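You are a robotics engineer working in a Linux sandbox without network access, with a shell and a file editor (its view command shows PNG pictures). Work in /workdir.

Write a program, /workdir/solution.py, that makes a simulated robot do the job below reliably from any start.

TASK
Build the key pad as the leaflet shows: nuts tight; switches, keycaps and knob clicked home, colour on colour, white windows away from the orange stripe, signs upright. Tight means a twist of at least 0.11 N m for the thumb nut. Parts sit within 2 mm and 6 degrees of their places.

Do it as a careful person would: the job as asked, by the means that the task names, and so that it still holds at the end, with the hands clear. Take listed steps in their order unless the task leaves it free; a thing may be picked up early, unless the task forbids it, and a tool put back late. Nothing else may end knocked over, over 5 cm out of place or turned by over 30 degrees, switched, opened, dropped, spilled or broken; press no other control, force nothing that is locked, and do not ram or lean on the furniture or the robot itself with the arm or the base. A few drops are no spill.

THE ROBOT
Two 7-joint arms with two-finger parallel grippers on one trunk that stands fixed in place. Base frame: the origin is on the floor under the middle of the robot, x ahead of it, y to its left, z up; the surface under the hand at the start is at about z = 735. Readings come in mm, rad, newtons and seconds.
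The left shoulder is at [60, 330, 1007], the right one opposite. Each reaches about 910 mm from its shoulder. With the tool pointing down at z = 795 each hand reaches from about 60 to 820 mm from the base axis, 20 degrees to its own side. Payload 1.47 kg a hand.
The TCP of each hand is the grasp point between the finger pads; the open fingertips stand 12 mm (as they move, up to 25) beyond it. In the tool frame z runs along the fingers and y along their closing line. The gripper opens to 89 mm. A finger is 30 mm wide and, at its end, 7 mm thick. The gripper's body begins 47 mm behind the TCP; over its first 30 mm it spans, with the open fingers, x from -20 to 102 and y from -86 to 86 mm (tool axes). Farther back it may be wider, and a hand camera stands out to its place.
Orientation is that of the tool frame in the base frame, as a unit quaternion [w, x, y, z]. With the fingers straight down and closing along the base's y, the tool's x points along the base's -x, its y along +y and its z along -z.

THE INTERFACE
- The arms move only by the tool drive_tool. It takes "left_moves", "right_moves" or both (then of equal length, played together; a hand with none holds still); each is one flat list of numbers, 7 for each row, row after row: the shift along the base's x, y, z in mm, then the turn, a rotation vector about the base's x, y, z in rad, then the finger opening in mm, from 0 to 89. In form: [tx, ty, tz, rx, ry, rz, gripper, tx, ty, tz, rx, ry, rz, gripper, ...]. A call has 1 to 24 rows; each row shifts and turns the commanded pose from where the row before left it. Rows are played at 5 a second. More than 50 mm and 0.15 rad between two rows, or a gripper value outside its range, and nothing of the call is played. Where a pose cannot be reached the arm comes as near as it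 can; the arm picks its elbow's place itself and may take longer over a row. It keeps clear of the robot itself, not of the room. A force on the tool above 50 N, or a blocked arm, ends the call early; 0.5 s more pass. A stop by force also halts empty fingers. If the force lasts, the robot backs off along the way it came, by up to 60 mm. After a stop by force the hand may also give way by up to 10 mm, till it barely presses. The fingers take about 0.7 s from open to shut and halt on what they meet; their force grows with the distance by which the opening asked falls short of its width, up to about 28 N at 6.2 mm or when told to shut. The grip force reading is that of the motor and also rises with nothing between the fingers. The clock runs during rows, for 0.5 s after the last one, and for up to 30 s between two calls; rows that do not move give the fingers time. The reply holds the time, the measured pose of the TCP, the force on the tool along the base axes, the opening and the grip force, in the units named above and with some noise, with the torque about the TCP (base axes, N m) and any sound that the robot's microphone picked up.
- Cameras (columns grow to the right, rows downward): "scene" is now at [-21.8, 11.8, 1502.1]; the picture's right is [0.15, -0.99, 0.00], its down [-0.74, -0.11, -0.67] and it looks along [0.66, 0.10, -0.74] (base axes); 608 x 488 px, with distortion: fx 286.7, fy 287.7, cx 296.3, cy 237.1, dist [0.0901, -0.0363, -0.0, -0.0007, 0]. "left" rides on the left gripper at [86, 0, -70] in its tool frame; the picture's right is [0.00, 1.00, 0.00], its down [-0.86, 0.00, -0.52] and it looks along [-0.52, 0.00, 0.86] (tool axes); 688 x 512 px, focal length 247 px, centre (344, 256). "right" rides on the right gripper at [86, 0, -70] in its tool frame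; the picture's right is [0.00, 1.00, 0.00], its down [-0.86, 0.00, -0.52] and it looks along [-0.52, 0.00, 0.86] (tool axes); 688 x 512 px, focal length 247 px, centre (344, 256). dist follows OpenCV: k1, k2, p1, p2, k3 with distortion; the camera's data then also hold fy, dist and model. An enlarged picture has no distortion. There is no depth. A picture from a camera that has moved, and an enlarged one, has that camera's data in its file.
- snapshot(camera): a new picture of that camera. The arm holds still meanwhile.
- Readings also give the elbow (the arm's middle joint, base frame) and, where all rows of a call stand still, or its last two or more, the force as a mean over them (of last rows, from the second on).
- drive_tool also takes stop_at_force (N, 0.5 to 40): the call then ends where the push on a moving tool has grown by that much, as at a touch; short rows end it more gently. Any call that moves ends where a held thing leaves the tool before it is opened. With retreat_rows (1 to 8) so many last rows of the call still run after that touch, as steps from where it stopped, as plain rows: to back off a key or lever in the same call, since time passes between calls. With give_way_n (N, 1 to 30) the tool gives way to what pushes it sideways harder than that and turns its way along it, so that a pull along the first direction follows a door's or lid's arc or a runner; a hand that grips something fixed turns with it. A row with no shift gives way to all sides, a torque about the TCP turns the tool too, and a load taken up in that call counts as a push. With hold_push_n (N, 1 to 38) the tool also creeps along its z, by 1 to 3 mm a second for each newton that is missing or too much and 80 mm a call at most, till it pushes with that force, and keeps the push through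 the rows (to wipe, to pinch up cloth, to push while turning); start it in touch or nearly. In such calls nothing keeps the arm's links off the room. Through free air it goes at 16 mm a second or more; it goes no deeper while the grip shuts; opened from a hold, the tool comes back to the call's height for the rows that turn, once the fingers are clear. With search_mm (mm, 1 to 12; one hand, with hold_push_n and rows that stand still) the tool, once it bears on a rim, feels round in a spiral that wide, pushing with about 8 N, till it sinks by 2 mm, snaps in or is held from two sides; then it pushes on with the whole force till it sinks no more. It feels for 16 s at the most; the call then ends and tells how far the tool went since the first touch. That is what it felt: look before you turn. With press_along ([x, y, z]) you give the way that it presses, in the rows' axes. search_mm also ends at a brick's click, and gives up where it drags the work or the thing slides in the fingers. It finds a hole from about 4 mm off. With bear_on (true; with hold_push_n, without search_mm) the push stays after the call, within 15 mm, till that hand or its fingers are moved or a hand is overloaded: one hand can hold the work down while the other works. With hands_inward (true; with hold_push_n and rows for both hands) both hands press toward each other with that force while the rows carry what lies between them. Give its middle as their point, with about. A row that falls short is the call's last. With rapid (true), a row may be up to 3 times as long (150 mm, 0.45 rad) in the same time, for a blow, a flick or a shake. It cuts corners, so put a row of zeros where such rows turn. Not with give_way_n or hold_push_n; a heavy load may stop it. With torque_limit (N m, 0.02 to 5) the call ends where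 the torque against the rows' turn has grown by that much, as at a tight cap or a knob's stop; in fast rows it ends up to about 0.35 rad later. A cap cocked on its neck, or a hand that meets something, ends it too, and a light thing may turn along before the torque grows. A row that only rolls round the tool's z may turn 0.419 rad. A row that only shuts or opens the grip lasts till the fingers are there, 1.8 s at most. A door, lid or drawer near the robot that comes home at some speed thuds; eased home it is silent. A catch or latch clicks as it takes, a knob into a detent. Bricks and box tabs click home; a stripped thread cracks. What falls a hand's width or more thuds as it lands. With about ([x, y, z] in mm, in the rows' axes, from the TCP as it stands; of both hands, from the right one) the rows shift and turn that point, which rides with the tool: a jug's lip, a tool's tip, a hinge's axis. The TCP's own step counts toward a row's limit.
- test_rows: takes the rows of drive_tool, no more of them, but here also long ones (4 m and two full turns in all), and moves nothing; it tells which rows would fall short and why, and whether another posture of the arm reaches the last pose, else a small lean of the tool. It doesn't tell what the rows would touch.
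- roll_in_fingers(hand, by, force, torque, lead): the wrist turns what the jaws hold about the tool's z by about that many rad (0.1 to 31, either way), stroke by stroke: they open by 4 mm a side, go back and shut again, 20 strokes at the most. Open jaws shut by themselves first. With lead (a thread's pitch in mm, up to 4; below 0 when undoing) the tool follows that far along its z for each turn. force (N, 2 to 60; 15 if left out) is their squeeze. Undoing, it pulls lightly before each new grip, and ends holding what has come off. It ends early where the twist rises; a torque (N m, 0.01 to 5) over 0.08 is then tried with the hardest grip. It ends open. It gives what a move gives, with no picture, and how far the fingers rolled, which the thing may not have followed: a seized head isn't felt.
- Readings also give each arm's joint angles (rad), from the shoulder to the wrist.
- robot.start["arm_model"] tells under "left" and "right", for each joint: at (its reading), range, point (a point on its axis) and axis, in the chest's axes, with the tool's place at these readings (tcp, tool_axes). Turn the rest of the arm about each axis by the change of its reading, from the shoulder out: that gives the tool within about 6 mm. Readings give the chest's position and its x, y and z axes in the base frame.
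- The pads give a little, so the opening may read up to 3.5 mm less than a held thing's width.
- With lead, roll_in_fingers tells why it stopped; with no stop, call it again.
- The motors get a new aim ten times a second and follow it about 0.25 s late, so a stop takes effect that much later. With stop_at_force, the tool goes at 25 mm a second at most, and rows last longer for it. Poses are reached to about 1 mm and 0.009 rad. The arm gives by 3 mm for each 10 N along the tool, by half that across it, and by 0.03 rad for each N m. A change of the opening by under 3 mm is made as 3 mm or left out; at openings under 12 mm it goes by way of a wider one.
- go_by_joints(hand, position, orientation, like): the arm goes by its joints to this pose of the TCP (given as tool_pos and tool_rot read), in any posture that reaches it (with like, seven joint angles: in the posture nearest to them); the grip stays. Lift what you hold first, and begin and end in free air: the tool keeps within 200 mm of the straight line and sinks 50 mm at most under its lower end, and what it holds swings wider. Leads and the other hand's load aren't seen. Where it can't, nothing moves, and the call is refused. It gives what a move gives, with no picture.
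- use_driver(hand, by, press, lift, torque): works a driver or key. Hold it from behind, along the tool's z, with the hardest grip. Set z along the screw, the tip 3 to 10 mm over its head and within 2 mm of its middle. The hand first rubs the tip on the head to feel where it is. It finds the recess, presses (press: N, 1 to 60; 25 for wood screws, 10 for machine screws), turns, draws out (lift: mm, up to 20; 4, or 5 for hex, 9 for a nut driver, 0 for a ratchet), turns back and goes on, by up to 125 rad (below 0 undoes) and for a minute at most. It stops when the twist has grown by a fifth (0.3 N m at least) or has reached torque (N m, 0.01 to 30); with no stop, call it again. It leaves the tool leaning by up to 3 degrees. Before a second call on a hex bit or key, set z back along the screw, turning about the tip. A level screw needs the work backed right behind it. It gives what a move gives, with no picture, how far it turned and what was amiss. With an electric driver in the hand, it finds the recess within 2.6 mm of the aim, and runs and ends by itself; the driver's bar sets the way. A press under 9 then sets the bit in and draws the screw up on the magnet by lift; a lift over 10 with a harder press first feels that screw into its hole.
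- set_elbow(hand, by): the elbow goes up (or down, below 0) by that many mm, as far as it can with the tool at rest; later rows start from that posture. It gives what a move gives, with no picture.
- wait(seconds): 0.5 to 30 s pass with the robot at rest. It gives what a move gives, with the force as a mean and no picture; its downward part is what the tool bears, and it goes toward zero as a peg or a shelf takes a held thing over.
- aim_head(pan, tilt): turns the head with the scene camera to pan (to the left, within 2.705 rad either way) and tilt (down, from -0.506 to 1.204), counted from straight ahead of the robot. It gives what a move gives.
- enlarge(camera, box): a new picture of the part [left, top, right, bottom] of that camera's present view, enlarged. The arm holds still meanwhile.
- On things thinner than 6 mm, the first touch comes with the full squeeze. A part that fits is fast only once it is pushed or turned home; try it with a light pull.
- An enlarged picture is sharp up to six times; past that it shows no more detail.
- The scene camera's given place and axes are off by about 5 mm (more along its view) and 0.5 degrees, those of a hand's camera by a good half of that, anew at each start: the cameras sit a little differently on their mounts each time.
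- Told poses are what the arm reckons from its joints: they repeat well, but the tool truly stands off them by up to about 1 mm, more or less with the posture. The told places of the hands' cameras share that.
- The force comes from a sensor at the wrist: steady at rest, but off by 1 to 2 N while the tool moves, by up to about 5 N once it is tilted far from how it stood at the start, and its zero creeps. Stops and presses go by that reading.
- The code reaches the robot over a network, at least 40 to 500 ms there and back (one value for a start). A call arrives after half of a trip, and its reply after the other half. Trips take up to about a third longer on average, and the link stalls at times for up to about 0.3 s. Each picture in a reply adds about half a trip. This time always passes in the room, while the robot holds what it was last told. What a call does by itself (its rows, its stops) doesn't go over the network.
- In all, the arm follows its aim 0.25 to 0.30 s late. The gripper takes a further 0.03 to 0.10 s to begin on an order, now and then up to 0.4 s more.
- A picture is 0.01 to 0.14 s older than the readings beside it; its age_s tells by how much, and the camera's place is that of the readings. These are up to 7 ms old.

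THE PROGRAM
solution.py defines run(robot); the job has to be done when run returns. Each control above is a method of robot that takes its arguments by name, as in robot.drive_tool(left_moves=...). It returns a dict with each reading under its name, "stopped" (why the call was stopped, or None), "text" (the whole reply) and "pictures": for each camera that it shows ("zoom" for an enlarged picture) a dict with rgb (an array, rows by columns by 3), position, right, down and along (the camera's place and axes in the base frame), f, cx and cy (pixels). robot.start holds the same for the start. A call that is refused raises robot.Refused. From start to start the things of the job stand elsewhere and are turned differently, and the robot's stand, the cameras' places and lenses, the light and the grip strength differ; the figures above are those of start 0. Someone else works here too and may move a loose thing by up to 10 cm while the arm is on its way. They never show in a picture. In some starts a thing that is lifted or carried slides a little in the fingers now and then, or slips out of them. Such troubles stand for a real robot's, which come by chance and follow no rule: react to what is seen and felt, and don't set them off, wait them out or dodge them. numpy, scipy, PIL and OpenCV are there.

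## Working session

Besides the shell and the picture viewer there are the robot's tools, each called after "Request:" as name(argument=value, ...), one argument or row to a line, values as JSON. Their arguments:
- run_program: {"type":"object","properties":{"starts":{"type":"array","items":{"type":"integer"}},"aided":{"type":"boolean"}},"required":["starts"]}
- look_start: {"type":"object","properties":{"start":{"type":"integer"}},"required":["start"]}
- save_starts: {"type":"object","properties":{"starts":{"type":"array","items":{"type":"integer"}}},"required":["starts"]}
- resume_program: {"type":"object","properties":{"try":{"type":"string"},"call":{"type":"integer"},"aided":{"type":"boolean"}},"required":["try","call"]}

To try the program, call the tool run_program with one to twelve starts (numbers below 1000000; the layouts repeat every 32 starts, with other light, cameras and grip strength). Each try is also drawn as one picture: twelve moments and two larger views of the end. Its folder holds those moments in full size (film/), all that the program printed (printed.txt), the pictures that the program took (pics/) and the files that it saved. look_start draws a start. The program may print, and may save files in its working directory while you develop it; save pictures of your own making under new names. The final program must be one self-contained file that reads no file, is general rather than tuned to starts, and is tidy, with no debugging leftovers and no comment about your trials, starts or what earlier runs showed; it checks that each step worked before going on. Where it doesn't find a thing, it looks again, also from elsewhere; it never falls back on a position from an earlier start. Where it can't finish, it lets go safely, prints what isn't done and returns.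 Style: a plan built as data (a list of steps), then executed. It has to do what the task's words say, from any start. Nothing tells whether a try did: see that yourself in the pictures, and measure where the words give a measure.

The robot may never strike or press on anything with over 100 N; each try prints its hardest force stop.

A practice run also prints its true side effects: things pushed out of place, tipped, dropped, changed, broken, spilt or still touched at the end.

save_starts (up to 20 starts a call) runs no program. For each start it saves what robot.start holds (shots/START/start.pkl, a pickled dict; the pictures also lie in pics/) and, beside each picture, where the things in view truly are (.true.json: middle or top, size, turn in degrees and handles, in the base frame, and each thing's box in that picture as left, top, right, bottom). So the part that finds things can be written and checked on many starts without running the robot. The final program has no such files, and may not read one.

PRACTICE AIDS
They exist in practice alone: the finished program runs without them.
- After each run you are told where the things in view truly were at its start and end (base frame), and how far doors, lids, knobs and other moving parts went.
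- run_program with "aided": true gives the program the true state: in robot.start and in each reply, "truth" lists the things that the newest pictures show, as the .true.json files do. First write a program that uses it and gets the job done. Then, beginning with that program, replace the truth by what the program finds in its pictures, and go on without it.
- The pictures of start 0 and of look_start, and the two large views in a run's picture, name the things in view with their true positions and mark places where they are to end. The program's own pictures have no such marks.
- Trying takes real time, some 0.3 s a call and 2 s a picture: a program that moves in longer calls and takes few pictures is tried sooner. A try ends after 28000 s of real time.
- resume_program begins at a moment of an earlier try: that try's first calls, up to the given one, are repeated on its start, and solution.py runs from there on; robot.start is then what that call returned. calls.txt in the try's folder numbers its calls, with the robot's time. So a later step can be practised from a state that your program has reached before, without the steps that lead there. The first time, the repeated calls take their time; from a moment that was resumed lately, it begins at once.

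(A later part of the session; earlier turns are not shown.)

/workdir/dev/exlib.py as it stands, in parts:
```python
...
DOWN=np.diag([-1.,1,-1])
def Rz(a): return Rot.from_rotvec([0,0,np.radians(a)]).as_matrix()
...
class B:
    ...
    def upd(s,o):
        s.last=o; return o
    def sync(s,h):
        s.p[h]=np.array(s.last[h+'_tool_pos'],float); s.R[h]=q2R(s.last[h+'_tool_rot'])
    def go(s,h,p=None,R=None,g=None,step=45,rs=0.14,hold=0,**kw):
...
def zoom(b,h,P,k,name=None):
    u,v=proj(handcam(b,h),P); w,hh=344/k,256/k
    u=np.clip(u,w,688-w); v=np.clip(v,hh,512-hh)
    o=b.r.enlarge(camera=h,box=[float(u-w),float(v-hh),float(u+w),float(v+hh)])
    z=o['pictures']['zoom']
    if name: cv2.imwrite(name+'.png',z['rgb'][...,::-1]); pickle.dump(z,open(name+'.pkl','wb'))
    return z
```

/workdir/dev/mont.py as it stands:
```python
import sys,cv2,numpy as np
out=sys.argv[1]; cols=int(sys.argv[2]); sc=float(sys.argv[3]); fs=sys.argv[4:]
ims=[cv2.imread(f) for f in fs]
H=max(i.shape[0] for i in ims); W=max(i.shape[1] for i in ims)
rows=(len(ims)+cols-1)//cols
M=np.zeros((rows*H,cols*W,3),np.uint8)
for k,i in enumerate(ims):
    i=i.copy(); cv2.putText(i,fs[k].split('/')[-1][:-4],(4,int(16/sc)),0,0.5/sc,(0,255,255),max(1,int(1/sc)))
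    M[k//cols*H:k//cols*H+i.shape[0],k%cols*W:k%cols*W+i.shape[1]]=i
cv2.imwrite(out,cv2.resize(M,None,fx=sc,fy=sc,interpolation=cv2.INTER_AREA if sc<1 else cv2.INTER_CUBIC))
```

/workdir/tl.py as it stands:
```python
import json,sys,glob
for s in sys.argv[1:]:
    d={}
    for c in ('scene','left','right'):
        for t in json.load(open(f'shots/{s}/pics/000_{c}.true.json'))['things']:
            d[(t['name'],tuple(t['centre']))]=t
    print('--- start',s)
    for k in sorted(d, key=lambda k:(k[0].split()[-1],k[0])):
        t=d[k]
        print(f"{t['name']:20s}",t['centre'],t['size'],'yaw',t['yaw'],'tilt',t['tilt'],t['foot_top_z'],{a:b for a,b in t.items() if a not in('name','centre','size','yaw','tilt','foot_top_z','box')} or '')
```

View /tmp/a.png

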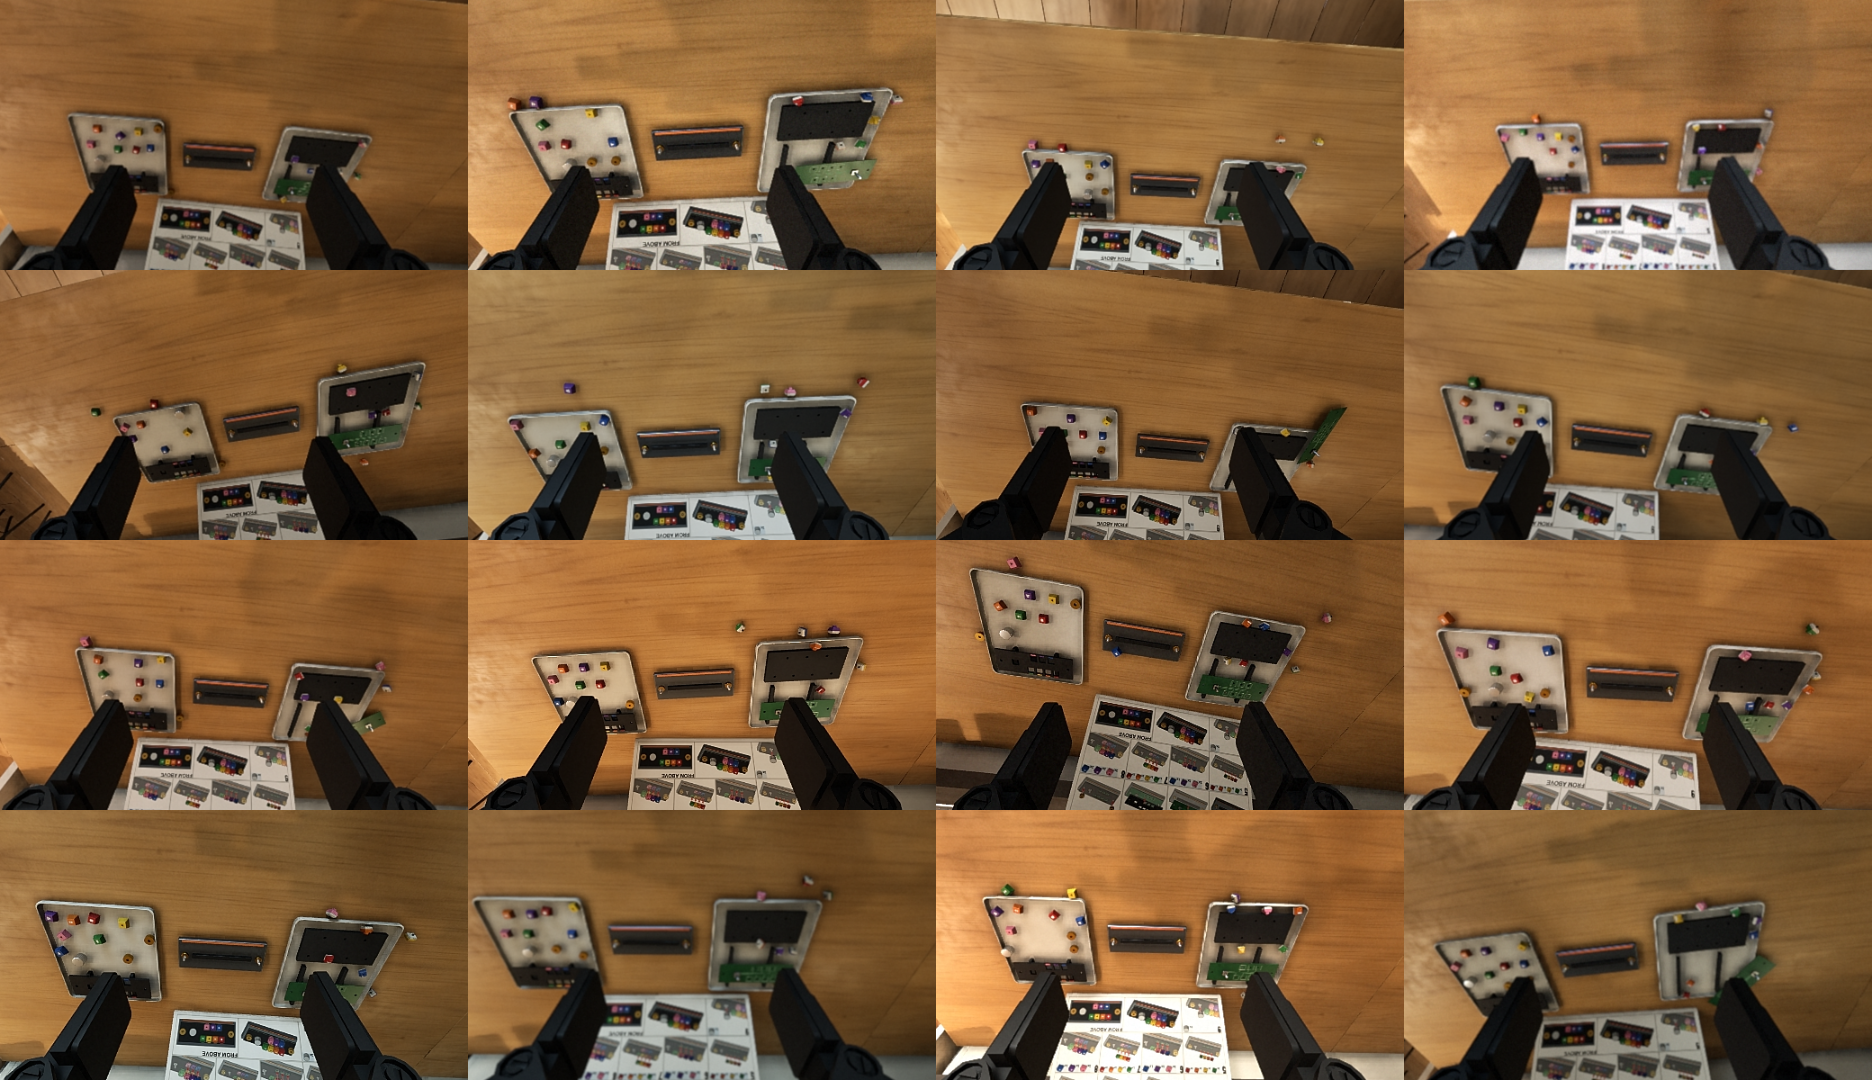

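```bash
cd /workdir
cat > dev/kin.py <<'E'
import numpy as np, pickle
from scipy.spatial.transform import Rotation as Rot
class Kin:
    def __init__(s,m,chest):
        s.q0=np.array(m['at']); s.pt=np.array(m['point'])+chest; s.ax=np.array(m['axis']); s.ax/=np.linalg.norm(s.ax,axis=1)[:,None]
        s.tcp=np.array(m['tcp'])+chest; s.R0=np.array(m['tool_axes']).T; s.rng=np.array(m['range'])
    def fk(s,q):
        R=np.eye(3); t=np.zeros(3); P=[];A=[]
        for i in range(7):
            p=R@s.pt[i]+t; a=R@s.ax[i]; P.append(p);A.append(a)
            Ri=Rot.from_rotvec(a*(q[i]-s.q0[i])).as_matrix(); R=Ri@R; t=Ri@(t-p)+p
        return R@s.tcp+t,R@s.R0,np.array(P),np.array(A)
    def ik(s,p,R,q,n=100):
        q=np.array(q,float)
        for _ in range(n):
            pp,RR,P,A=s.fk(q); e=np.r_[p-pp,300*Rot.from_matrix(R@RR.T).as_rotvec()]
            if np.linalg.norm(e)<.05: break
            J=np.vstack([np.cross(A,pp-P).T,300*A.T]); d=J.T@np.linalg.solve(J@J.T+100*np.eye(6),e)
            q=np.clip(q+d/max(1,abs(d).max()/.2),s.rng[:,0],s.rng[:,1])
        return q,np.linalg.norm(e)
if __name__=='__main__':
    st=pickle.load(open('shots/0/start.pkl','rb'))
    from exlib import *
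    np.set_printoptions(precision=2,suppress=True)
    for h,tg in(('left',[640,139,770]),('right',[620,-70,770])):
        k=Kin(st['arm_model'][h],np.array(st['chest position']))
        qs=np.linspace(-.05,3.1,300); d=[np.linalg.norm(k.fk(np.r_[k.q0[:3],x,k.q0[4:]])[2][4]-k.pt[0]) for x in qs]; print('max',max(d),qs[np.argmax(d)])
        for sg in(1,-1):
            q=k.q0
            for yaw in range(0,361,45):
                q,e=k.ik(np.array(tg),Rz(sg*yaw)@DOWN,q); print(h,sg*yaw,q,round(e,1))
E
python3 dev/kin.py
cat > dev/ex3.py <<'E'
def run(robot):
    b=B(robot)
    def test(h,p,R,tag):
        d=np.array(p)-b.p[h]; rv=Rot.from_matrix(R@b.R[h].T).as_rotvec()
        o=robot.test_rows(**{h+'_moves':[float(x) for x in list(d)+list(rv)+[80]]}); print(tag,o['text'],[k for k in o])
    b.go('right',[350,-300,1050])
    o=b.go('left',[560,200,900]); print(o['text'])
    for x in (740,760,770,780,790,800): test('left',[x,330,770],Rz(-90)@DOWN,x)
    for yaw in (-170,-90,-45,45,90,170): test('left',[640,139,770],Rz(yaw)@DOWN,yaw)
    for yaw in (45,90,135,180,225,270,315,270,180,90,0,-45,-90):
        o=b.go('left',[640,139,900],Rz(yaw)@DOWN); print(yaw,o['left_joint angles'],o['left_elbow'],o['left_tool_pos'],o['left_tool_rot'],[ (k,v) for k,v in o.items() if 'allow' in k], o['text'].split('\n')[0])
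E
cat dev/exlib.py dev/ex3.py > solution.py
```

```text
max 648.780684647073 0.403010033444816
left 0 [ 0.59  0.75 -0.34  1.6   0.31  0.85 -3.01] 0.0
left 45 [ 0.71  0.78 -0.49  1.59  0.44  0.88 -2.3 ] 0.0
left 90 [ 0.81  0.83 -0.63  1.58  0.58  0.92 -1.59] 0.0
left 135 [ 0.9   0.89 -0.76  1.57  0.71  0.97 -0.87] 0.0
left 180 [ 0.97  0.96 -0.88  1.56  0.83  1.03 -0.14] 0.0
left 225 [ 1.03  1.03 -0.98  1.55  0.93  1.09  0.6 ] 0.0
left 270 [ 1.07  1.09 -1.08  1.54  1.03  1.15  1.35] 0.0
left 315 [ 1.1   1.15 -1.15  1.53  1.11  1.21  2.1 ] 0.0
left 360 [ 1.13  1.21 -1.22  1.53  1.18  1.26  2.87] 0.0
left 0 [ 0.59  0.75 -0.34  1.6   0.31  0.85 -3.01] 0.0
left -45 [-0.45  1.11  1.1   1.54 -1.05  1.17 -3.05] 1.5
left -90 [-0.55  1.56  1.59  1.51 -1.56  1.59 -3.05] 208.5
left -135 [-0.55  1.57  1.59  1.51 -1.57  1.59 -3.05] 444.0
left -180 [-0.55  1.57  1.59  1.51 -1.57  1.59 -3.05] 679.5
left -225 [-0.55  1.57  1.59  1.51 -1.57  1.59 -3.05] 915.2
left -270 [-0.55  1.57  1.59  1.51 -1.57  1.59 -0.61] 0.0
left -315 [-0.55  1.57  1.59  1.51 -1.57  1.59 -1.39] 0.0
left -360 [-0.55  1.57  1.59  1.51 -1.57  1.59 -2.18] 0.0
max 648.8429031435057 0.403010033444816
right 0 [ 0.77  0.79 -0.42  1.56  0.39  0.88 -2.94] 0.0
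right 45 [-0.18  0.96  0.84  1.52 -0.79  1.03 -3.05] 0.2
right 90 [-0.41  1.56  1.58  1.48 -1.56  1.58 -3.05] 177.7
right 135 [-0.41  1.57  1.59  1.48 -1.57  1.59 -3.05] 413.1
right 180 [-0.41  1.57  1.59  1.48 -1.57  1.59 -3.05] 648.6
right 225 [-0.41  1.57  1.59  1.48 -1.57  1.59 -3.05] 884.2
right 270 [-0.41  1.57  1.59  1.47 -1.57  1.59 -0.51] 0.0
right 315 [-0.41  1.57  1.59  1.47 -1.57  1.59 -1.29] 0.0
right 360 [-0.41  1.57  1.59  1.47 -1.57  1.59 -2.08] 0.0
right 0 [ 0.77  0.79 -0.42  1.56  0.39  0.88 -2.94] 0.0
right -45 [ 0.87  0.83 -0.57  1.55  0.52  0.92 -2.23] 0.0
right -90 [ 0.97  0.89 -0.7   1.54  0.65  0.96 -1.51] 0.0
right -135 [ 1.04  0.95 -0.83  1.53  0.78  1.02 -0.78] 0.0
right -180 [ 1.1   1.01 -0.94  1.51  0.89  1.08 -0.04] 0.0
right -225 [ 1.15  1.08 -1.03  1.51  0.99  1.14  0.7 ] 0.0
right -270 [ 1.19  1.14 -1.12  1.5   1.07  1.19  1.46] 0.0
right -315 [ 1.21  1.2  -1.19  1.49  1.15  1.25  2.22] 0.0
right -360 [ 1.23  1.25 -1.25  1.49  1.21  1.29  2.99] 0.0
```

Request:
run_program(
  starts=[0],
  aided=true,
)

```text
start 0: the program ran to its end; ended at 35 s after 27 calls; force stops 0; side effects: none; picture: runs/005_start0/film.png
truly, at the start (base frame, mm): key pad base middle [640.0, 139.0, 752.0], turned -95.0 degrees; circuit board middle [744.0, 372.0, 762.0], turned -97.0 degrees; switch plate middle [716.0, -103.0, 753.0], turned -95.0 degrees; thumb nut middle [762.0, 8.0, 741.0], turned -156.0 degrees; thumb nut middle [554.0, 2.0, 745.0], turned 5.0 degrees; red key switch middle [797.0, 413.0, 748.0], turned -55.0 degrees; red keycap middle [615.0, -59.0, 745.0], turned -22.0 degrees; orange key switch middle [686.0, 448.0, 746.0], turned 70.0 degrees; orange keycap middle [555.0, -135.0, 745.0], turned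 -95.0 degrees; yellow key switch middle [787.0, 320.0, 749.0], turned 115.0 degrees; yellow keycap middle [563.0, -44.0, 745.0], turned -95.0 degrees; green key switch middle [705.0, 503.0, 743.0], turned 145.0 degrees; green keycap middle [614.0, -102.0, 745.0], turned 87.0 degrees; blue key switch middle [681.0, 372.0, 748.0], turned 89.0 degrees; blue keycap middle [611.0, -25.0, 745.0], turned -95.0 degrees; purple key switch middle [639.0, 324.0, 754.0], turned -97.0 degrees
truly, at the end (base frame, mm): key pad base middle [640.0, 139.0, 752.0], turned -95.0 degrees; circuit board middle [744.0, 372.0, 762.0], turned -97.0 degrees; switch plate middle [716.0, -103.0, 753.0], turned -95.0 degrees; thumb nut middle [762.0, 8.0, 741.0], turned -156.0 degrees; thumb nut middle [554.0, 2.0, 745.0], turned 5.0 degrees; red key switch middle [797.0, 413.0, 748.0], turned -55.0 degrees; red keycap middle [615.0, -59.0, 745.0], turned -22.0 degrees; orange key switch middle [686.0, 448.0, 746.0], turned 70.0 degrees; orange keycap middle [555.0, -135.0, 745.0], turned -95.0 degrees; yellow key switch middle [787.0, 320.0, 749.0], turned 115.0 degrees; yellow keycap middle [563.0, -44.0, 745.0], turned -95.0 degrees; green key switch middle [705.0, 503.0, 743.0], turned 145.0 degrees; green keycap middle [614.0, -102.0, 745.0], turned 87.0 degrees; blue key switch middle [681.0, 372.0, 748.0], turned 89.0 degrees; blue keycap middle [611.0, -25.0, 745.0], turned -95.0 degrees; purple key switch middle [639.0, 324.0, 754.0], turned -97.0 degrees
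 1.494, 0.394, 1.154, -1.482] [226.0, 204.8, 1219.9] [640.0, 138.9, 900.0] [0.001, 0.708, -0.706, 0.001] [("left joints allow a turn about the tool's z of", [1.745, -4.887])] time_s: 9.5
135 [0.887, 0.672, -0.777, 1.489, 0.492, 1.182, -0.752] [221.9, 188.9, 1212.9] [640.2, 138.5, 900.2] [0.001, 0.924, -0.382, 0.002] [("left joints allow a turn about the tool's z of", [2.443, -4.014])] time_s: 11.4
180 [0.97, 0.73, -0.911, 1.485, 0.597, 1.216, -0.023] [218.2, 172.1, 1204.0] [639.9, 138.3, 899.9] [0.0, 1.0, 0.0, 0.003] [("left joints allow a turn about the tool's z of", [3.316, -3.316])] time_s: 13.2
225 [1.033, 0.799, -1.033, 1.473, 0.703, 1.265, 0.714] [216.0, 156.9, 1192.2] [639.9, 138.5, 900.1] [0.001, 0.923, 0.385, 0.001] [("left joints allow a turn about the tool's z of", [4.014, -2.443])] time_s: 15.1
270 [1.082, 0.876, -1.147, 1.463, 0.805, 1.319, 1.449] [214.0, 142.1, 1178.0] [639.8, 138.7, 899.6] [0.001, 0.706, 0.708, 0.002] [("left joints allow a turn about the tool's z of", [4.887, -1.745])] time_s: 17.1
315 [1.117, 0.953, -1.248, 1.45, 0.902, 1.381, 2.194] [213.9, 128.1, 1163.0] [640.0, 138.2, 899.6] [0.0, 0.383, 0.924, 0.003] [("left joints allow a turn about the tool's z of", [5.585, -0.873])] time_s: 19.0
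270 [1.082, 0.88, -1.148, 1.457, 0.806, 1.325, 1.447] [215.2, 141.0, 1177.3] [640.1, 138.0, 899.8] [0.0, 0.707, 0.707, 0.001] [("left joints allow a turn about the tool's z of", [4.887, -1.745])] time_s: 20.9
180 [0.963, 0.733, -0.904, 1.477, 0.592, 1.222, -0.017] [219.0, 173.1, 1203.1] [640.0, 138.1, 899.6] [-0.001, 1.0, 0.001, 0.0] [("left joints allow a turn about the tool's z of", [3.316, -3.316])] time_s: 24.0
90 [0.794, 0.623, -0.634, 1.494, 0.387, 1.152, -1.482] [226.1, 204.9, 1219.9] [639.7, 138.3, 899.2] [0.0, -0.706, 0.708, 0.001] [("left joints allow a turn about the tool's z of", [1.745, -4.887])] time_s: 27.1
0 [0.606, 0.562, -0.374, 1.504, 0.215, 1.115, -2.957] [233.0, 233.0, 1228.9] [640.2, 139.0, 900.2] [0.001, 0.003, 1.0, 0.001] [("left joints allow a turn about the tool's z of", [0.175, -6.283])] time_s: 30.2
-45 [-0.513, 1.091, 1.417, 1.436, -1.077, 1.496, -3.06] [315.0, 413.9, 1134.9] [639.7, 137.3, 900.0] [0.001, 0.383, 0.924, 0.001] [("left joints allow a turn about the tool's z of", [0.0, -6.283])] time_s: 32.9
-90 [-0.473, 1.515, 1.883, 1.408, -1.564, 1.887, -3.065] [342.0, 419.0, 1039.0] [640.0, 138.1, 900.2] [0.0, 0.421, 0.907, -0.001] [("left joints allow a turn about the tool's z of", [0.0, -6.109])] time_s: 34.8
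```

```bash
cd /workdir; sed -n 22,48p runs/005_start0/printed.txt | cut -c1-420
```

```text
740 left hand would fall short: row 1 (row 1: joint 7 at its end (1 is at the shoulder); short by 138.0 mm and 0.855 rad; another posture of the arm reaches the last pose) ['stopped', 'text', 'left hand would fall short', 'truth', 'pictures']
760 left hand would fall short: row 1 (row 1: joint 7 at its end (1 is at the shoulder); short by 149.0 mm and 0.873 rad; another posture of the arm reaches the last pose) ['stopped', 'text', 'left hand would fall short', 'truth', 'pictures']
770 left hand would fall short: row 1 (row 1: joint 7 at its end (1 is at the shoulder); short by 154.0 mm and 0.873 rad; another posture of the arm reaches the last pose) ['stopped', 'text', 'left hand would fall short', 'truth', 'pictures']
780 left hand would fall short: row 1 (row 1: joint 7 at its end (1 is at the shoulder); short by 159.0 mm and 0.873 rad; another posture of the arm reaches the last pose) ['stopped', 'text', 'left hand would fall short', 'truth', 'pictures']
790 left hand would fall short: row 1 (row 1: joint 7 at its end (1 is at the shoulder); short by 165.0 mm and 0.873 rad; no clear posture reaches the last pose from here; it does with the tool turned by [0.0, -0.262, 0.0] rad about the base axes) ['stopped', 'text', 'left hand would fall short', 'truth', 'pictures']
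800 left hand would fall short: row 1 (row 1: joint 7 at its end (1 is at the shoulder); short by 171.0 mm and 0.89 rad; no clear posture reaches the last pose from here; it does with the tool turned by [0.0, -0.262, 0.0] rad about the base axes) ['stopped', 'text', 'left hand would fall short', 'truth', 'pictures']
-170 left hand would fall short: row 1 (row 1: joint 7 at its end (1 is at the shoulder); short by 112.0 mm and 2.007 rad; another posture of the arm reaches the last pose) ['stopped', 'text', 'left hand would fall short', 'truth', 'pictures']
-90 left hand would fall short: row 1 (row 1: joint 7 at its end (1 is at the shoulder); short by 67.0 mm and 0.646 rad; another posture of the arm reaches the last pose) ['stopped', 'text', 'left hand would fall short', 'truth', 'pictures']
-45 every row is in reach ['stopped', 'text', 'every row is in reach', 'truth', 'pictures']
45 every row is in reach ['stopped', 'text', 'every row is in reach', 'truth', 'pictures']
90 every row is in reach ['stopped', 'text', 'every row is in reach', 'truth', 'pictures']
170 every row is in reach ['stopped', 'text', 'every row is in reach', 'truth', 'pictures']
45 [0.695, 0.588, -0.496, 1.492, 0.291, 1.138, -2.211] [230.8, 219.9, 1225.0] [640.2, 138.8, 900.3] [0.0, -0.382, 0.924, 0.003] [("left joints allow a turn about the tool's z of", [0.873, -5.585])] time_s: 7.6
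90 [0.798, 0.625, -0.641, 1.494, 0.394, 1.154, -1.482] [226.0, 204.8, 1219.9] [640.0, 138.9, 900.0] [0.001, 0.708, -0.706, 0.001] [("left joints allow a turn about the tool's z of", [1.745, -4.887])] time_s: 9.5
135 [0.887, 0.672, -0.777, 1.489, 0.492, 1.182, -0.752] [221.9, 188.9, 1212.9] [640.2, 138.5, 900.2] [0.001, 0.924, -0.382, 0.002] [("left joints allow a turn about the tool's z of", [2.443, -4.014])] time_s: 11.4
180 [0.97, 0.73, -0.911, 1.485, 0.597, 1.216, -0.023] [218.2, 172.1, 1204.0] [639.9, 138.3, 899.9] [0.0, 1.0, 0.0, 0.003] [("left joints allow a turn about the tool's z of", [3.316, -3.316])] time_s: 13.2
225 [1.033, 0.799, -1.033, 1.473, 0.703, 1.265, 0.714] [216.0, 156.9, 1192.2] [639.9, 138.5, 900.1] [0.001, 0.923, 0.385, 0.001] [("left joints allow a turn about the tool's z of", [4.014, -2.443])] time_s: 15.1
270 [1.082, 0.876, -1.147, 1.463, 0.805, 1.319, 1.449] [214.0, 142.1, 1178.0] [639.8, 138.7, 899.6] [0.001, 0.706, 0.708, 0.002] [("left joints allow a turn about the tool's z of", [4.887, -1.745])] time_s: 17.1
315 [1.117, 0.953, -1.248, 1.45, 0.902, 1.381, 2.194] [213.9, 128.1, 1163.0] [640.0, 138.2, 899.6] [0.0, 0.383, 0.924, 0.003] [("left joints allow a turn about the tool's z of", [5.585, -0.873])] time_s: 19.0
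270 [1.082, 0.88, -1.148, 1.457, 0.806, 1.325, 1.447] [215.2, 141.0, 1177.3] [640.1, 138.0, 899.8] [0.0, 0.707, 0.707, 0.001] [("left joints allow a turn about the tool's z of", [4.887, -1.745])] time_s: 20.9
180 [0.963, 0.733, -0.904, 1.477, 0.592, 1.222, -0.017] [219.0, 173.1, 1203.1] [640.0, 138.1, 899.6] [-0.001, 1.0, 0.001, 0.0] [("left joints allow a turn about the tool's z of", [3.316, -3.316])] time_s: 24.0
90 [0.794, 0.623, -0.634, 1.494, 0.387, 1.152, -1.482] [226.1, 204.9, 1219.9] [639.7, 138.3, 899.2] [0.0, -0.706, 0.708, 0.001] [("left joints allow a turn about the tool's z of", [1.745, -4.887])] time_s: 27.1
0 [0.606, 0.562, -0.374, 1.504, 0.215, 1.115, -2.957] [233.0, 233.0, 1228.9] [640.2, 139.0, 900.2] [0.001, 0.003, 1.0, 0.001] [("left joints allow a turn about the tool's z of", [0.175, -6.283])] time_s: 30.2
-45 [-0.513, 1.091, 1.417, 1.436, -1.077, 1.496, -3.06] [315.0, 413.9, 1134.9] [639.7, 137.3, 900.0] [0.001, 0.383, 0.924, 0.001] [("left joints allow a turn about the tool's z of", [0.0, -6.283])] time_s: 32.9
-90 [-0.473, 1.515, 1.883, 1.408, -1.564, 1.887, -3.065] [342.0, 419.0, 1039.0] [640.0, 138.1, 900.2] [0.0, 0.421, 0.907, -0.001] [("left joints allow a turn about the tool's z of", [0.0, -6.109])] time_s: 34.8
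```

```bash
cd /workdir; cat >> dev/exlib.py <<'E'
SH={'left':np.array([60,330,1007.]),'right':np.array([60,-330,1007.])}
def pose(yaw,tilt=0,taz=0):
    """yaw about z from DOWN, then tool z leaned by tilt toward azimuth taz"""
    return Rot.from_rotvec(np.radians(tilt)*np.array([np.sin(np.radians(taz)),-np.cos(np.radians(taz)),0])).as_matrix()@Rz(yaw)@DOWN
def split(h,p,R):
    z=R[:,2]; ax=np.cross([0,0,-1],z); s=np.linalg.norm(ax); t=ax/max(s,1e-9)*np.arctan2(s,-z[2])
    Y=Rot.from_rotvec(-t).as_matrix()@R@DOWN; yaw=np.degrees(np.arctan2(Y[1,0],Y[0,0]))
    az=np.degrees(np.arctan2(p[1]-SH[h][1],p[0]-SH[h][0]))
    return t,yaw,az
def goto(b,h,p=None,R=None,g=None,step=45,rs=0.14,fix=0,**kw):
    b.sync(h); p0,R0=b.p[h],b.R[h]
    p=p0 if p is None else np.array(p,float); R=R0 if R is None else R
    g=b.g[h] if g is None else g; b.g[h]=g
    t0,y0,a0=split(h,p0,R0); t1,y1,a1=split(h,p,R); sg=1 if h=='left' else -1
    c=a0+sg*(180+np.degrees(b.last[h+'_joint angles'][6])); y0+=360*round((c-y0)/360)
    c=a1+sg*180; y1+=360*round((c-y1)/360)
    n=int(max(1,np.ceil(np.linalg.norm(p-p0)/step),np.ceil((np.radians(abs(y1-y0))+np.linalg.norm(t1-t0))/rs)))
    rows=[]; Rp=R0
    for i in range(1,n+1):
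        Rn=Rot.from_rotvec(t0+(t1-t0)*i/n).as_matrix()@Rz(y0+(y1-y0)*i/n)@DOWN
        rows.append(list((p-p0)/n)+list(Rot.from_matrix(Rn@Rp.T).as_rotvec())+[g]); Rp=Rn
    while rows:
        o=b.upd(b.r.drive_tool(**{h+'_moves':[float(x) for r in rows[:24] for x in r]},**kw)); rows=rows[24:]
        if o['stopped']: print('STOPPED',o['stopped']); break
    b.sync(h)
    if fix and not o['stopped']: return goto(b,h,p,R,g,fix=fix-1)
    return o
def rel(b,h,d=(0,0,0),rv=(0,0,0),g=None,n=1,hold=0,**kw):
    g=b.g[h] if g is None else g; b.g[h]=g
    rows=[[x/n for x in list(d)+list(rv)]+[g]]*n+[[0]*6+[g]]*hold
    o=b.upd(b.r.drive_tool(**{h+'_moves':[float(x) for r in rows for x in r]},**kw)); b.sync(h); return o
def st(b,h,tag=''):
    o=b.last; print(tag,'p',o[h+'_tool_pos'],'F',o[h+'_wrist_force'],'T',o[h+'_ft_torque'],'w',o[h+'_gripper_width'],'gf',o[h+'_grasp_force'],'stop',o['stopped'],{k:v for k,v in o.items() if not k.startswith(('left','right','chest','head')) and k not in('text','stopped','truth','pictures')})
def shot(b,h,P,k,name):
    if k==1: o=b.upd(b.r.snapshot(camera=h)); z=o['pictures'][h]
    else: z=zoom(b,h,P,k)
    z=dict(z); z['tool']=(b.last[h+'_tool_pos'],b.last[h+'_tool_rot'],b.last[h+'_gripper_width']); z['hand']=h
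    cv2.imwrite(name+'.png',z['rgb'][...,::-1]); pickle.dump({k:v for k,v in z.items() if k!='rgb'},open(name+'.pkl','wb')); return z
def view(b,h,P,yaw,tilt,dist,off=20,**kw):
    """camera sees P at dist, off degrees above its axis; tilt leans the tool in its own xz plane (+ = camera up)"""
    R=pose(yaw,tilt,yaw+180)
    a=np.radians(31.1-off); ray=R@np.array([-np.sin(a),0,np.cos(a)])
    return goto(b,h,np.array(P)-ray*dist-R@[86,0,-70],R,**kw)
E
cat > dev/ex4.py <<'E'
def run(robot):
    b=B(robot)
    goto(b,'right',[350,-300,1050])
    P=[640,139,752]; i=0
    for yaw,tilt in [(10,0),(60,0),(90,-20),(90,20),(135,0),(180,0),(180,25),(225,0),(270,-20),(270,20),(315,0)]:
        view(b,'left',P,yaw,tilt,200,off=10); st(b,'left',(yaw,tilt))
        shot(b,'left',P,1,f'L{i:02d}a'); shot(b,'left',P,2,f'L{i:02d}b'); shot(b,'left',[646,213,760],6,f'L{i:02d}c'); i+=1
    P=[690,380,748]
    for yaw,tilt in [(315,0),(270,20),(180,20),(90,20),(30,-10)]:
        view(b,'left',P,yaw,tilt,190,off=10); st(b,'left',(yaw,tilt))
        shot(b,'left',P,1,f'L{i:02d}a'); shot(b,'left',[744,372,752],2,f'L{i:02d}b')
        for n,Q in dict(blue=[681,372,748],orange=[686,448,746],purple=[639,324,754],shaft=[738,325,760]).items(): shot(b,'left',Q,6,f'L{i:02d}{n}')
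        i+=1
    goto(b,'left',[450,250,850],pose(90),g=20)
    for g in (89,60,40,20,0):
        goto(b,'left',[450,250,780],pose(90),g=g,fix=1); st(b,'left',g)
        shot(b,'left',0,1,f'F{g}')
        rel(b,'left',[0,0,-40],n=24,stop_at_force=3); st(b,'left','touch')
        rel(b,'left',hold=2); st(b,'left','rest')
        for k in range(3): rel(b,'left',[0,0,.5],hold=2); st(b,'left','up')
        rel(b,'left',[0,0,20])
    goto(b,'left',[400,400,1000],pose(90))
    P=[650,-80,748]; i=0
    for yaw,tilt in [(0,0),(-60,0),(-90,20),(-180,20),(-270,20),(-300,0)]:
        view(b,'right',P,yaw,tilt,190,off=10); st(b,'right',(yaw,tilt))
        shot(b,'right',P,1,f'R{i:02d}a'); shot(b,'right',[716,-103,753],2,f'R{i:02d}b')
        for n,Q in dict(green=[614,-102,745],nut=[554,2,745],knob=[648,-150,748]).items(): shot(b,'right',Q,6,f'R{i:02d}{n}')
        i+=1
E
cat dev/exlib.py dev/ex4.py > solution.py
```

```text
(no output)
```

Request:
run_program(
  starts=[0],
)

```text
start 0: the program crashed; ended at 4 s after 3 calls; force stops 0; side effects: none; picture: runs/006_start0/film.png
truly, at the start (base frame, mm): key pad base middle [640.0, 139.0, 752.0], turned -95.0 degrees; circuit board middle [744.0, 372.0, 762.0], turned -97.0 degrees; switch plate middle [716.0, -103.0, 753.0], turned -95.0 degrees; thumb nut middle [762.0, 8.0, 741.0], turned -156.0 degrees; thumb nut middle [554.0, 2.0, 745.0], turned 5.0 degrees; red key switch middle [797.0, 413.0, 748.0], turned -55.0 degrees; red keycap middle [615.0, -59.0, 745.0], turned -22.0 degrees; orange key switch middle [686.0, 448.0, 746.0], turned 70.0 degrees; orange keycap middle [555.0, -135.0, 745.0], turned -95.0 degrees; yellow key switch middle [787.0, 320.0, 749.0], turned 115.0 degrees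; yellow keycap middle [563.0, -44.0, 745.0], turned -95.0 degrees; green key switch middle [705.0, 503.0, 743.0], turned 145.0 degrees; green keycap middle [614.0, -102.0, 745.0], turned 87.0 degrees; blue key switch middle [681.0, 372.0, 748.0], turned 89.0 degrees; blue keycap middle [611.0, -25.0, 745.0], turned -95.0 degrees; purple key switch middle [639.0, 324.0, 754.0], turned -97.0 degrees
truly, at the end (base frame, mm): key pad base middle [640.0, 139.0, 752.0], turned -95.0 degrees; circuit board middle [744.0, 372.0, 762.0], turned -97.0 degrees; switch plate middle [716.0, -103.0, 753.0], turned -95.0 degrees; thumb nut middle [762.0, 8.0, 741.0], turned -156.0 degrees; thumb nut middle [554.0, 2.0, 745.0], turned 5.0 degrees; red key switch middle [797.0, 413.0, 748.0], turned -55.0 degrees; red keycap middle [615.0, -59.0, 745.0], turned -22.0 degrees; orange key switch middle [686.0, 448.0, 746.0], turned 70.0 degrees; orange keycap middle [555.0, -135.0, 745.0], turned -95.0 degrees; yellow key switch middle [787.0, 320.0, 749.0], turned 115.0 degrees; yellow keycap middle [563.0, -44.0, 745.0], turned -95.0 degrees; green key switch middle [705.0, 503.0, 743.0], turned 145.0 degrees; green keycap middle [614.0, -102.0, 745.0], turned 87.0 degrees; blue key switch middle [681.0, 372.0, 748.0], turned 89.0 degrees; blue keycap middle [611.0, -25.0, 745.0], turned -95.0 degrees; purple key switch middle [639.0, 324.0, 754.0], turned -97.0 degrees
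(10, 0) p [654.3, 140.9, 869.5] F [0.3, -0.2, 0.7] T [0.01, 0.02, 0.0] w 88.7 gf 0.1 stop None {'time_s': 3.9}
Traceback (most recent call last):
  File "solution.py", line 95, in run
    shot(b,'left',P,1,f'L{i:02d}a'); shot(b,'left',P,2,f'L{i:02d}b'); shot(b,'left',[646,213,760],6,f'L{i:02d}c'); i+=1
    ~~~~^^^^^^^^^^^^^^^^^^^^^^^^^^^
  File "solution.py", line 82, in shot
    z=dict(z); z['tool']=(b.last[h+'_tool_pos'],b.last[h+'_tool_rot'],b.last[h+'_gripper_width']); z['hand']=h
                          ~~~~~~^^^^^^^^^^^^^^^
KeyError: 'left_tool_pos'
```

```bash
cd /workdir; cat runs/006*/printed.txt | cut -c1-200 | sed -n 15,55p
```

```text
(no output)
```

```bash
cd /workdir; sed -i 's/o=b.upd(b.r.snapshot(camera=h))/o=b.r.snapshot(camera=h)/' dev/exlib.py; cat dev/exlib.py dev/ex4.py > solution.py
```

```text
(no output)
```

Request:
run_program(
  starts=[0],
  aided=true,
)

```text
start 0: the program ran to its end; ended at 155 s after 163 calls; force stops 0; side effects: none; picture: runs/007_start0/film.png
truly, at the start (base frame, mm): key pad base middle [640.0, 139.0, 752.0], turned -95.0 degrees; circuit board middle [744.0, 372.0, 762.0], turned -97.0 degrees; switch plate middle [716.0, -103.0, 753.0], turned -95.0 degrees; thumb nut middle [762.0, 8.0, 741.0], turned -156.0 degrees; thumb nut middle [554.0, 2.0, 745.0], turned 5.0 degrees; red key switch middle [797.0, 413.0, 748.0], turned -55.0 degrees; red keycap middle [615.0, -59.0, 745.0], turned -22.0 degrees; orange key switch middle [686.0, 448.0, 746.0], turned 70.0 degrees; orange keycap middle [555.0, -135.0, 745.0], turned -95.0 degrees; yellow key switch middle [787.0, 320.0, 749.0], turned 115.0 degrees; yellow keycap middle [563.0, -44.0, 745.0], turned -95.0 degrees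; green key switch middle [705.0, 503.0, 743.0], turned 145.0 degrees; green keycap middle [614.0, -102.0, 745.0], turned 87.0 degrees; blue key switch middle [681.0, 372.0, 748.0], turned 89.0 degrees; blue keycap middle [611.0, -25.0, 745.0], turned -95.0 degrees; purple key switch middle [639.0, 324.0, 754.0], turned -97.0 degrees
truly, at the end (base frame, mm): key pad base middle [640.0, 139.0, 752.0], turned -95.0 degrees; circuit board middle [744.0, 372.0, 762.0], turned -97.0 degrees; switch plate middle [716.0, -103.0, 753.0], turned -95.0 degrees; thumb nut middle [762.0, 8.0, 741.0], turned -156.0 degrees; thumb nut middle [554.0, 2.0, 745.0], turned 5.0 degrees; red keycap middle [615.0, -59.0, 745.0], turned -22.0 degrees; orange key switch middle [686.0, 448.0, 746.0], turned 70.0 degrees; orange keycap middle [555.0, -135.0, 745.0], turned -95.0 degrees; yellow key switch middle [787.0, 320.0, 749.0], turned 115.0 degrees; yellow keycap middle [563.0, -44.0, 745.0], turned -95.0 degrees; green key switch middle [705.0, 503.0, 743.0], turned 145.0 degrees; green keycap middle [614.0, -102.0, 745.0], turned 87.0 degrees; blue key switch middle [681.0, 372.0, 748.0], turned 89.0 degrees; blue keycap middle [611.0, -25.0, 745.0], turned -95.0 degrees; purple key switch middle [639.0, 324.0, 754.0], turned -97.0 degrees; purple keycap middle [575.0, -88.0, 745.0], turned 32.0 degrees
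0.03, 0.0, 0.0] w 19.6 gf 0.1 stop stopped in row 14 (left hand): the force on the tool changed by as much as was asked; the commanded pose now lies on the row's line, as far along as the tool got {'time_s': 107.8, 'stopped in row 14 (left hand)': "the force on the tool changed by as much as was asked; the commanded pose now lies on the row's line, as far along as the tool got"}
rest p [449.9, 249.7, 760.3] F [0.1, -0.1, 0.3] T [0.02, 0.0, 0.01] w 19.6 gf 0.0 stop None {'time_s': 109.1}
up p [449.9, 249.7, 760.3] F [0.0, -0.1, 0.4] T [0.02, 0.0, 0.01] w 19.6 gf 0.1 stop None {'time_s': 110.4}
up p [449.8, 249.9, 761.2] F [-0.3, 0.1, 0.1] T [-0.01, -0.05, 0.01] w 19.6 gf 0.0 stop None {'time_s': 111.7}
up p [449.9, 249.9, 761.2] F [-0.3, -0.1, 0.4] T [0.02, -0.06, 0.0] w 19.6 gf 0.2 stop None {'time_s': 113.0}
0 p [450.2, 250.6, 779.3] F [-0.1, -0.3, 0.1] T [0.03, -0.01, 0.0] w 0.0 gf 22.4 stop None {'time_s': 116.1}
touch p [450.2, 250.8, 759.4] F [-0.2, 0.0, 0.5] T [0.0, -0.04, 0.0] w 0.0 gf 22.4 stop stopped in row 14 (left hand): the force on the tool changed by as much as was asked; the commanded pose now lies on the row's line, as far along as the tool got {'time_s': 119.8, 'stopped in row 14 (left hand)': "the force on the tool changed by as much as was asked; the commanded pose now lies on the row's line, as far along as the tool got"}
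rest p [450.2, 250.7, 759.4] F [-0.1, -0.1, 0.4] T [0.01, -0.03, 0.0] w 0.0 gf 22.5 stop None {'time_s': 121.1}
up p [450.2, 250.7, 759.4] F [-0.3, -0.2, 0.5] T [0.02, -0.05, 0.01] w 0.0 gf 22.8 stop None {'time_s': 122.4}
up p [450.2, 250.8, 760.2] F [-0.3, -0.3, 0.2] T [0.04, -0.05, 0.0] w 0.0 gf 22.9 stop None {'time_s': 123.7}
up p [450.2, 250.8, 760.3] F [0.0, -0.4, 0.3] T [0.05, -0.02, 0.0] w 0.0 gf 23.1 stop None {'time_s': 125.0}
(0, 0) p [667.1, -79.9, 854.9] F [0.5, -0.3, -0.1] T [0.04, 0.07, 0.0] w 88.7 gf 0.1 stop None {'time_s': 131.2}
(-60, 0) p [659.8, -94.7, 854.9] F [0.5, -0.3, -0.1] T [0.05, 0.07, 0.01] w 88.7 gf 0.1 stop None {'time_s': 135.1}
(-90, 20) p [649.7, -134.5, 843.0] F [0.3, -0.2, 0.0] T [0.05, 0.03, 0.04] w 88.7 gf 0.1 stop None {'time_s': 139.4}
(-180, 20) p [597.6, -80.4, 843.4] F [0.3, -0.4, 0.0] T [0.06, 0.03, 0.04] w 88.7 gf 0.1 stop None {'time_s': 144.6}
(-270, 20) p [649.7, -25.8, 843.3] F [-0.2, 0.1, 0.2] T [0.01, 0.0, 0.0] w 88.7 gf 0.1 stop None {'time_s': 149.8}
(-300, 0) p [659.1, -64.9, 854.9] F [0.6, -0.3, 0.1] T [0.04, 0.08, 0.0] w 88.7 gf 0.2 stop None {'time_s': 153.5}
```

```bash
cd /workdir; cat runs/007*/printed.txt | cut -c1-150 | sed -n 15,42p
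```

```text
(90, 20) p [689.9, 433.5, 842.8] F [-0.2, -0.1, 0.5] T [0.03, -0.03, 0.01] w 88.7 gf 0.0 stop None {'time_s': 55.6}
(30, -10) p [688.2, 379.8, 857.9] F [-0.1, -0.3, 0.3] T [0.04, 0.0, 0.0] w 88.7 gf 0.1 stop None {'time_s': 60.4}
89 p [449.6, 250.2, 780.4] F [-0.1, -0.2, 0.3] T [0.03, -0.02, 0.01] w 88.7 gf 0.1 stop None {'time_s': 66.8}
touch p [449.8, 250.6, 747.2] F [0.0, -0.2, 0.7] T [0.03, -0.04, 0.01] w 88.7 gf 0.8 stop stopped in row 21 (left hand): the force on the tool changed
rest p [449.7, 250.6, 747.2] F [0.0, -0.1, 0.8] T [0.02, -0.02, 0.01] w 88.7 gf 0.5 stop None {'time_s': 73.3}
up p [449.7, 250.6, 747.2] F [0.0, -0.1, 0.8] T [0.02, -0.02, 0.01] w 88.7 gf 0.8 stop None {'time_s': 74.6}
up p [449.7, 250.6, 748.3] F [0.0, -0.1, 0.3] T [0.01, -0.02, 0.0] w 88.7 gf 0.2 stop None {'time_s': 75.9}
up p [449.7, 250.6, 748.3] F [0.0, -0.1, 0.3] T [0.01, -0.01, 0.01] w 88.7 gf 0.1 stop None {'time_s': 77.2}
60 p [450.7, 250.3, 779.3] F [0.0, -0.3, 0.3] T [0.05, 0.0, 0.0] w 59.7 gf 0.1 stop None {'time_s': 79.9}
touch p [450.5, 250.9, 756.1] F [-0.2, 0.1, 0.5] T [-0.02, -0.05, 0.01] w 59.7 gf 0.2 stop stopped in row 16 (left hand): the force on the tool change
rest p [450.4, 250.9, 756.1] F [-0.2, 0.0, 0.6] T [0.0, -0.04, 0.01] w 59.7 gf 0.1 stop None {'time_s': 85.3}
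up p [450.4, 250.9, 756.1] F [-0.3, -0.2, 0.5] T [0.02, -0.05, 0.01] w 59.7 gf 0.0 stop None {'time_s': 86.6}
up p [450.6, 250.1, 756.9] F [-0.2, -0.1, 0.2] T [0.01, -0.04, 0.0] w 59.7 gf 0.0 stop None {'time_s': 87.9}
up p [450.6, 250.1, 756.8] F [0.0, 0.0, 0.1] T [0.0, -0.01, 0.0] w 59.7 gf 0.0 stop None {'time_s': 89.2}
40 p [450.1, 250.3, 779.5] F [-0.1, 0.2, 0.1] T [-0.02, -0.02, 0.0] w 39.5 gf 0.1 stop None {'time_s': 92.4}
touch p [449.7, 250.5, 758.9] F [-0.4, 0.2, 0.8] T [0.0, -0.06, 0.0] w 39.5 gf 0.0 stop stopped in row 15 (left hand): the force on the tool changed b
rest p [449.6, 250.5, 758.9] F [0.0, 0.1, 0.6] T [-0.01, -0.01, 0.0] w 39.5 gf 0.0 stop None {'time_s': 97.6}
up p [449.6, 250.5, 758.9] F [-0.2, 0.2, 0.7] T [-0.01, -0.03, 0.0] w 39.5 gf 0.1 stop None {'time_s': 98.8}
up p [449.8, 250.6, 760.0] F [-0.2, -0.2, 0.3] T [0.02, -0.04, 0.0] w 39.5 gf 0.0 stop None {'time_s': 100.1}
up p [449.8, 250.6, 760.0] F [-0.1, -0.2, 0.2] T [0.02, -0.02, 0.0] w 39.5 gf 0.0 stop None {'time_s': 101.4}
20 p [450.5, 249.6, 780.3] F [0.0, 0.0, 0.0] T [0.0, -0.01, 0.0] w 19.6 gf 0.1 stop None {'time_s': 104.1}
touch p [449.9, 249.7, 760.3] F [0.2, -0.3, 0.6] T [0.03, 0.0, 0.0] w 19.6 gf 0.1 stop stopped in row 14 (left hand): the force on the tool changed by
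rest p [449.9, 249.7, 760.3] F [0.1, -0.1, 0.3] T [0.02, 0.0, 0.01] w 19.6 gf 0.0 stop None {'time_s': 109.1}
up p [449.9, 249.7, 760.3] F [0.0, -0.1, 0.4] T [0.02, 0.0, 0.01] w 19.6 gf 0.1 stop None {'time_s': 110.4}
up p [449.8, 249.9, 761.2] F [-0.3, 0.1, 0.1] T [-0.01, -0.05, 0.01] w 19.6 gf 0.0 stop None {'time_s': 111.7}
up p [449.9, 249.9, 761.2] F [-0.3, -0.1, 0.4] T [0.02, -0.06, 0.0] w 19.6 gf 0.2 stop None {'time_s': 113.0}
0 p [450.2, 250.6, 779.3] F [-0.1, -0.3, 0.1] T [0.03, -0.01, 0.0] w 0.0 gf 22.4 stop None {'time_s': 116.1}
touch p [450.2, 250.8, 759.4] F [-0.2, 0.0, 0.5] T [0.0, -0.04, 0.0] w 0.0 gf 22.4 stop stopped in row 14 (left hand): the force on the tool changed b
```

```bash
cd /workdir
cd runs/007_start0; python3 ../../dev/mont.py /tmp/a.png 4 0.68 L11orange.png L12orange.png L13orange.png L14orange.png L12purple.png L13blue.png L14blue.png L13shaft.png R02green.png R03nut.png R04knob.png R03b.png;  python3 ../../dev/mont.py /tmp/b.png 3 0.7 F89.png F40.png F20.png F0.png L06b.png L06c.png
```

```text
(no output)
```

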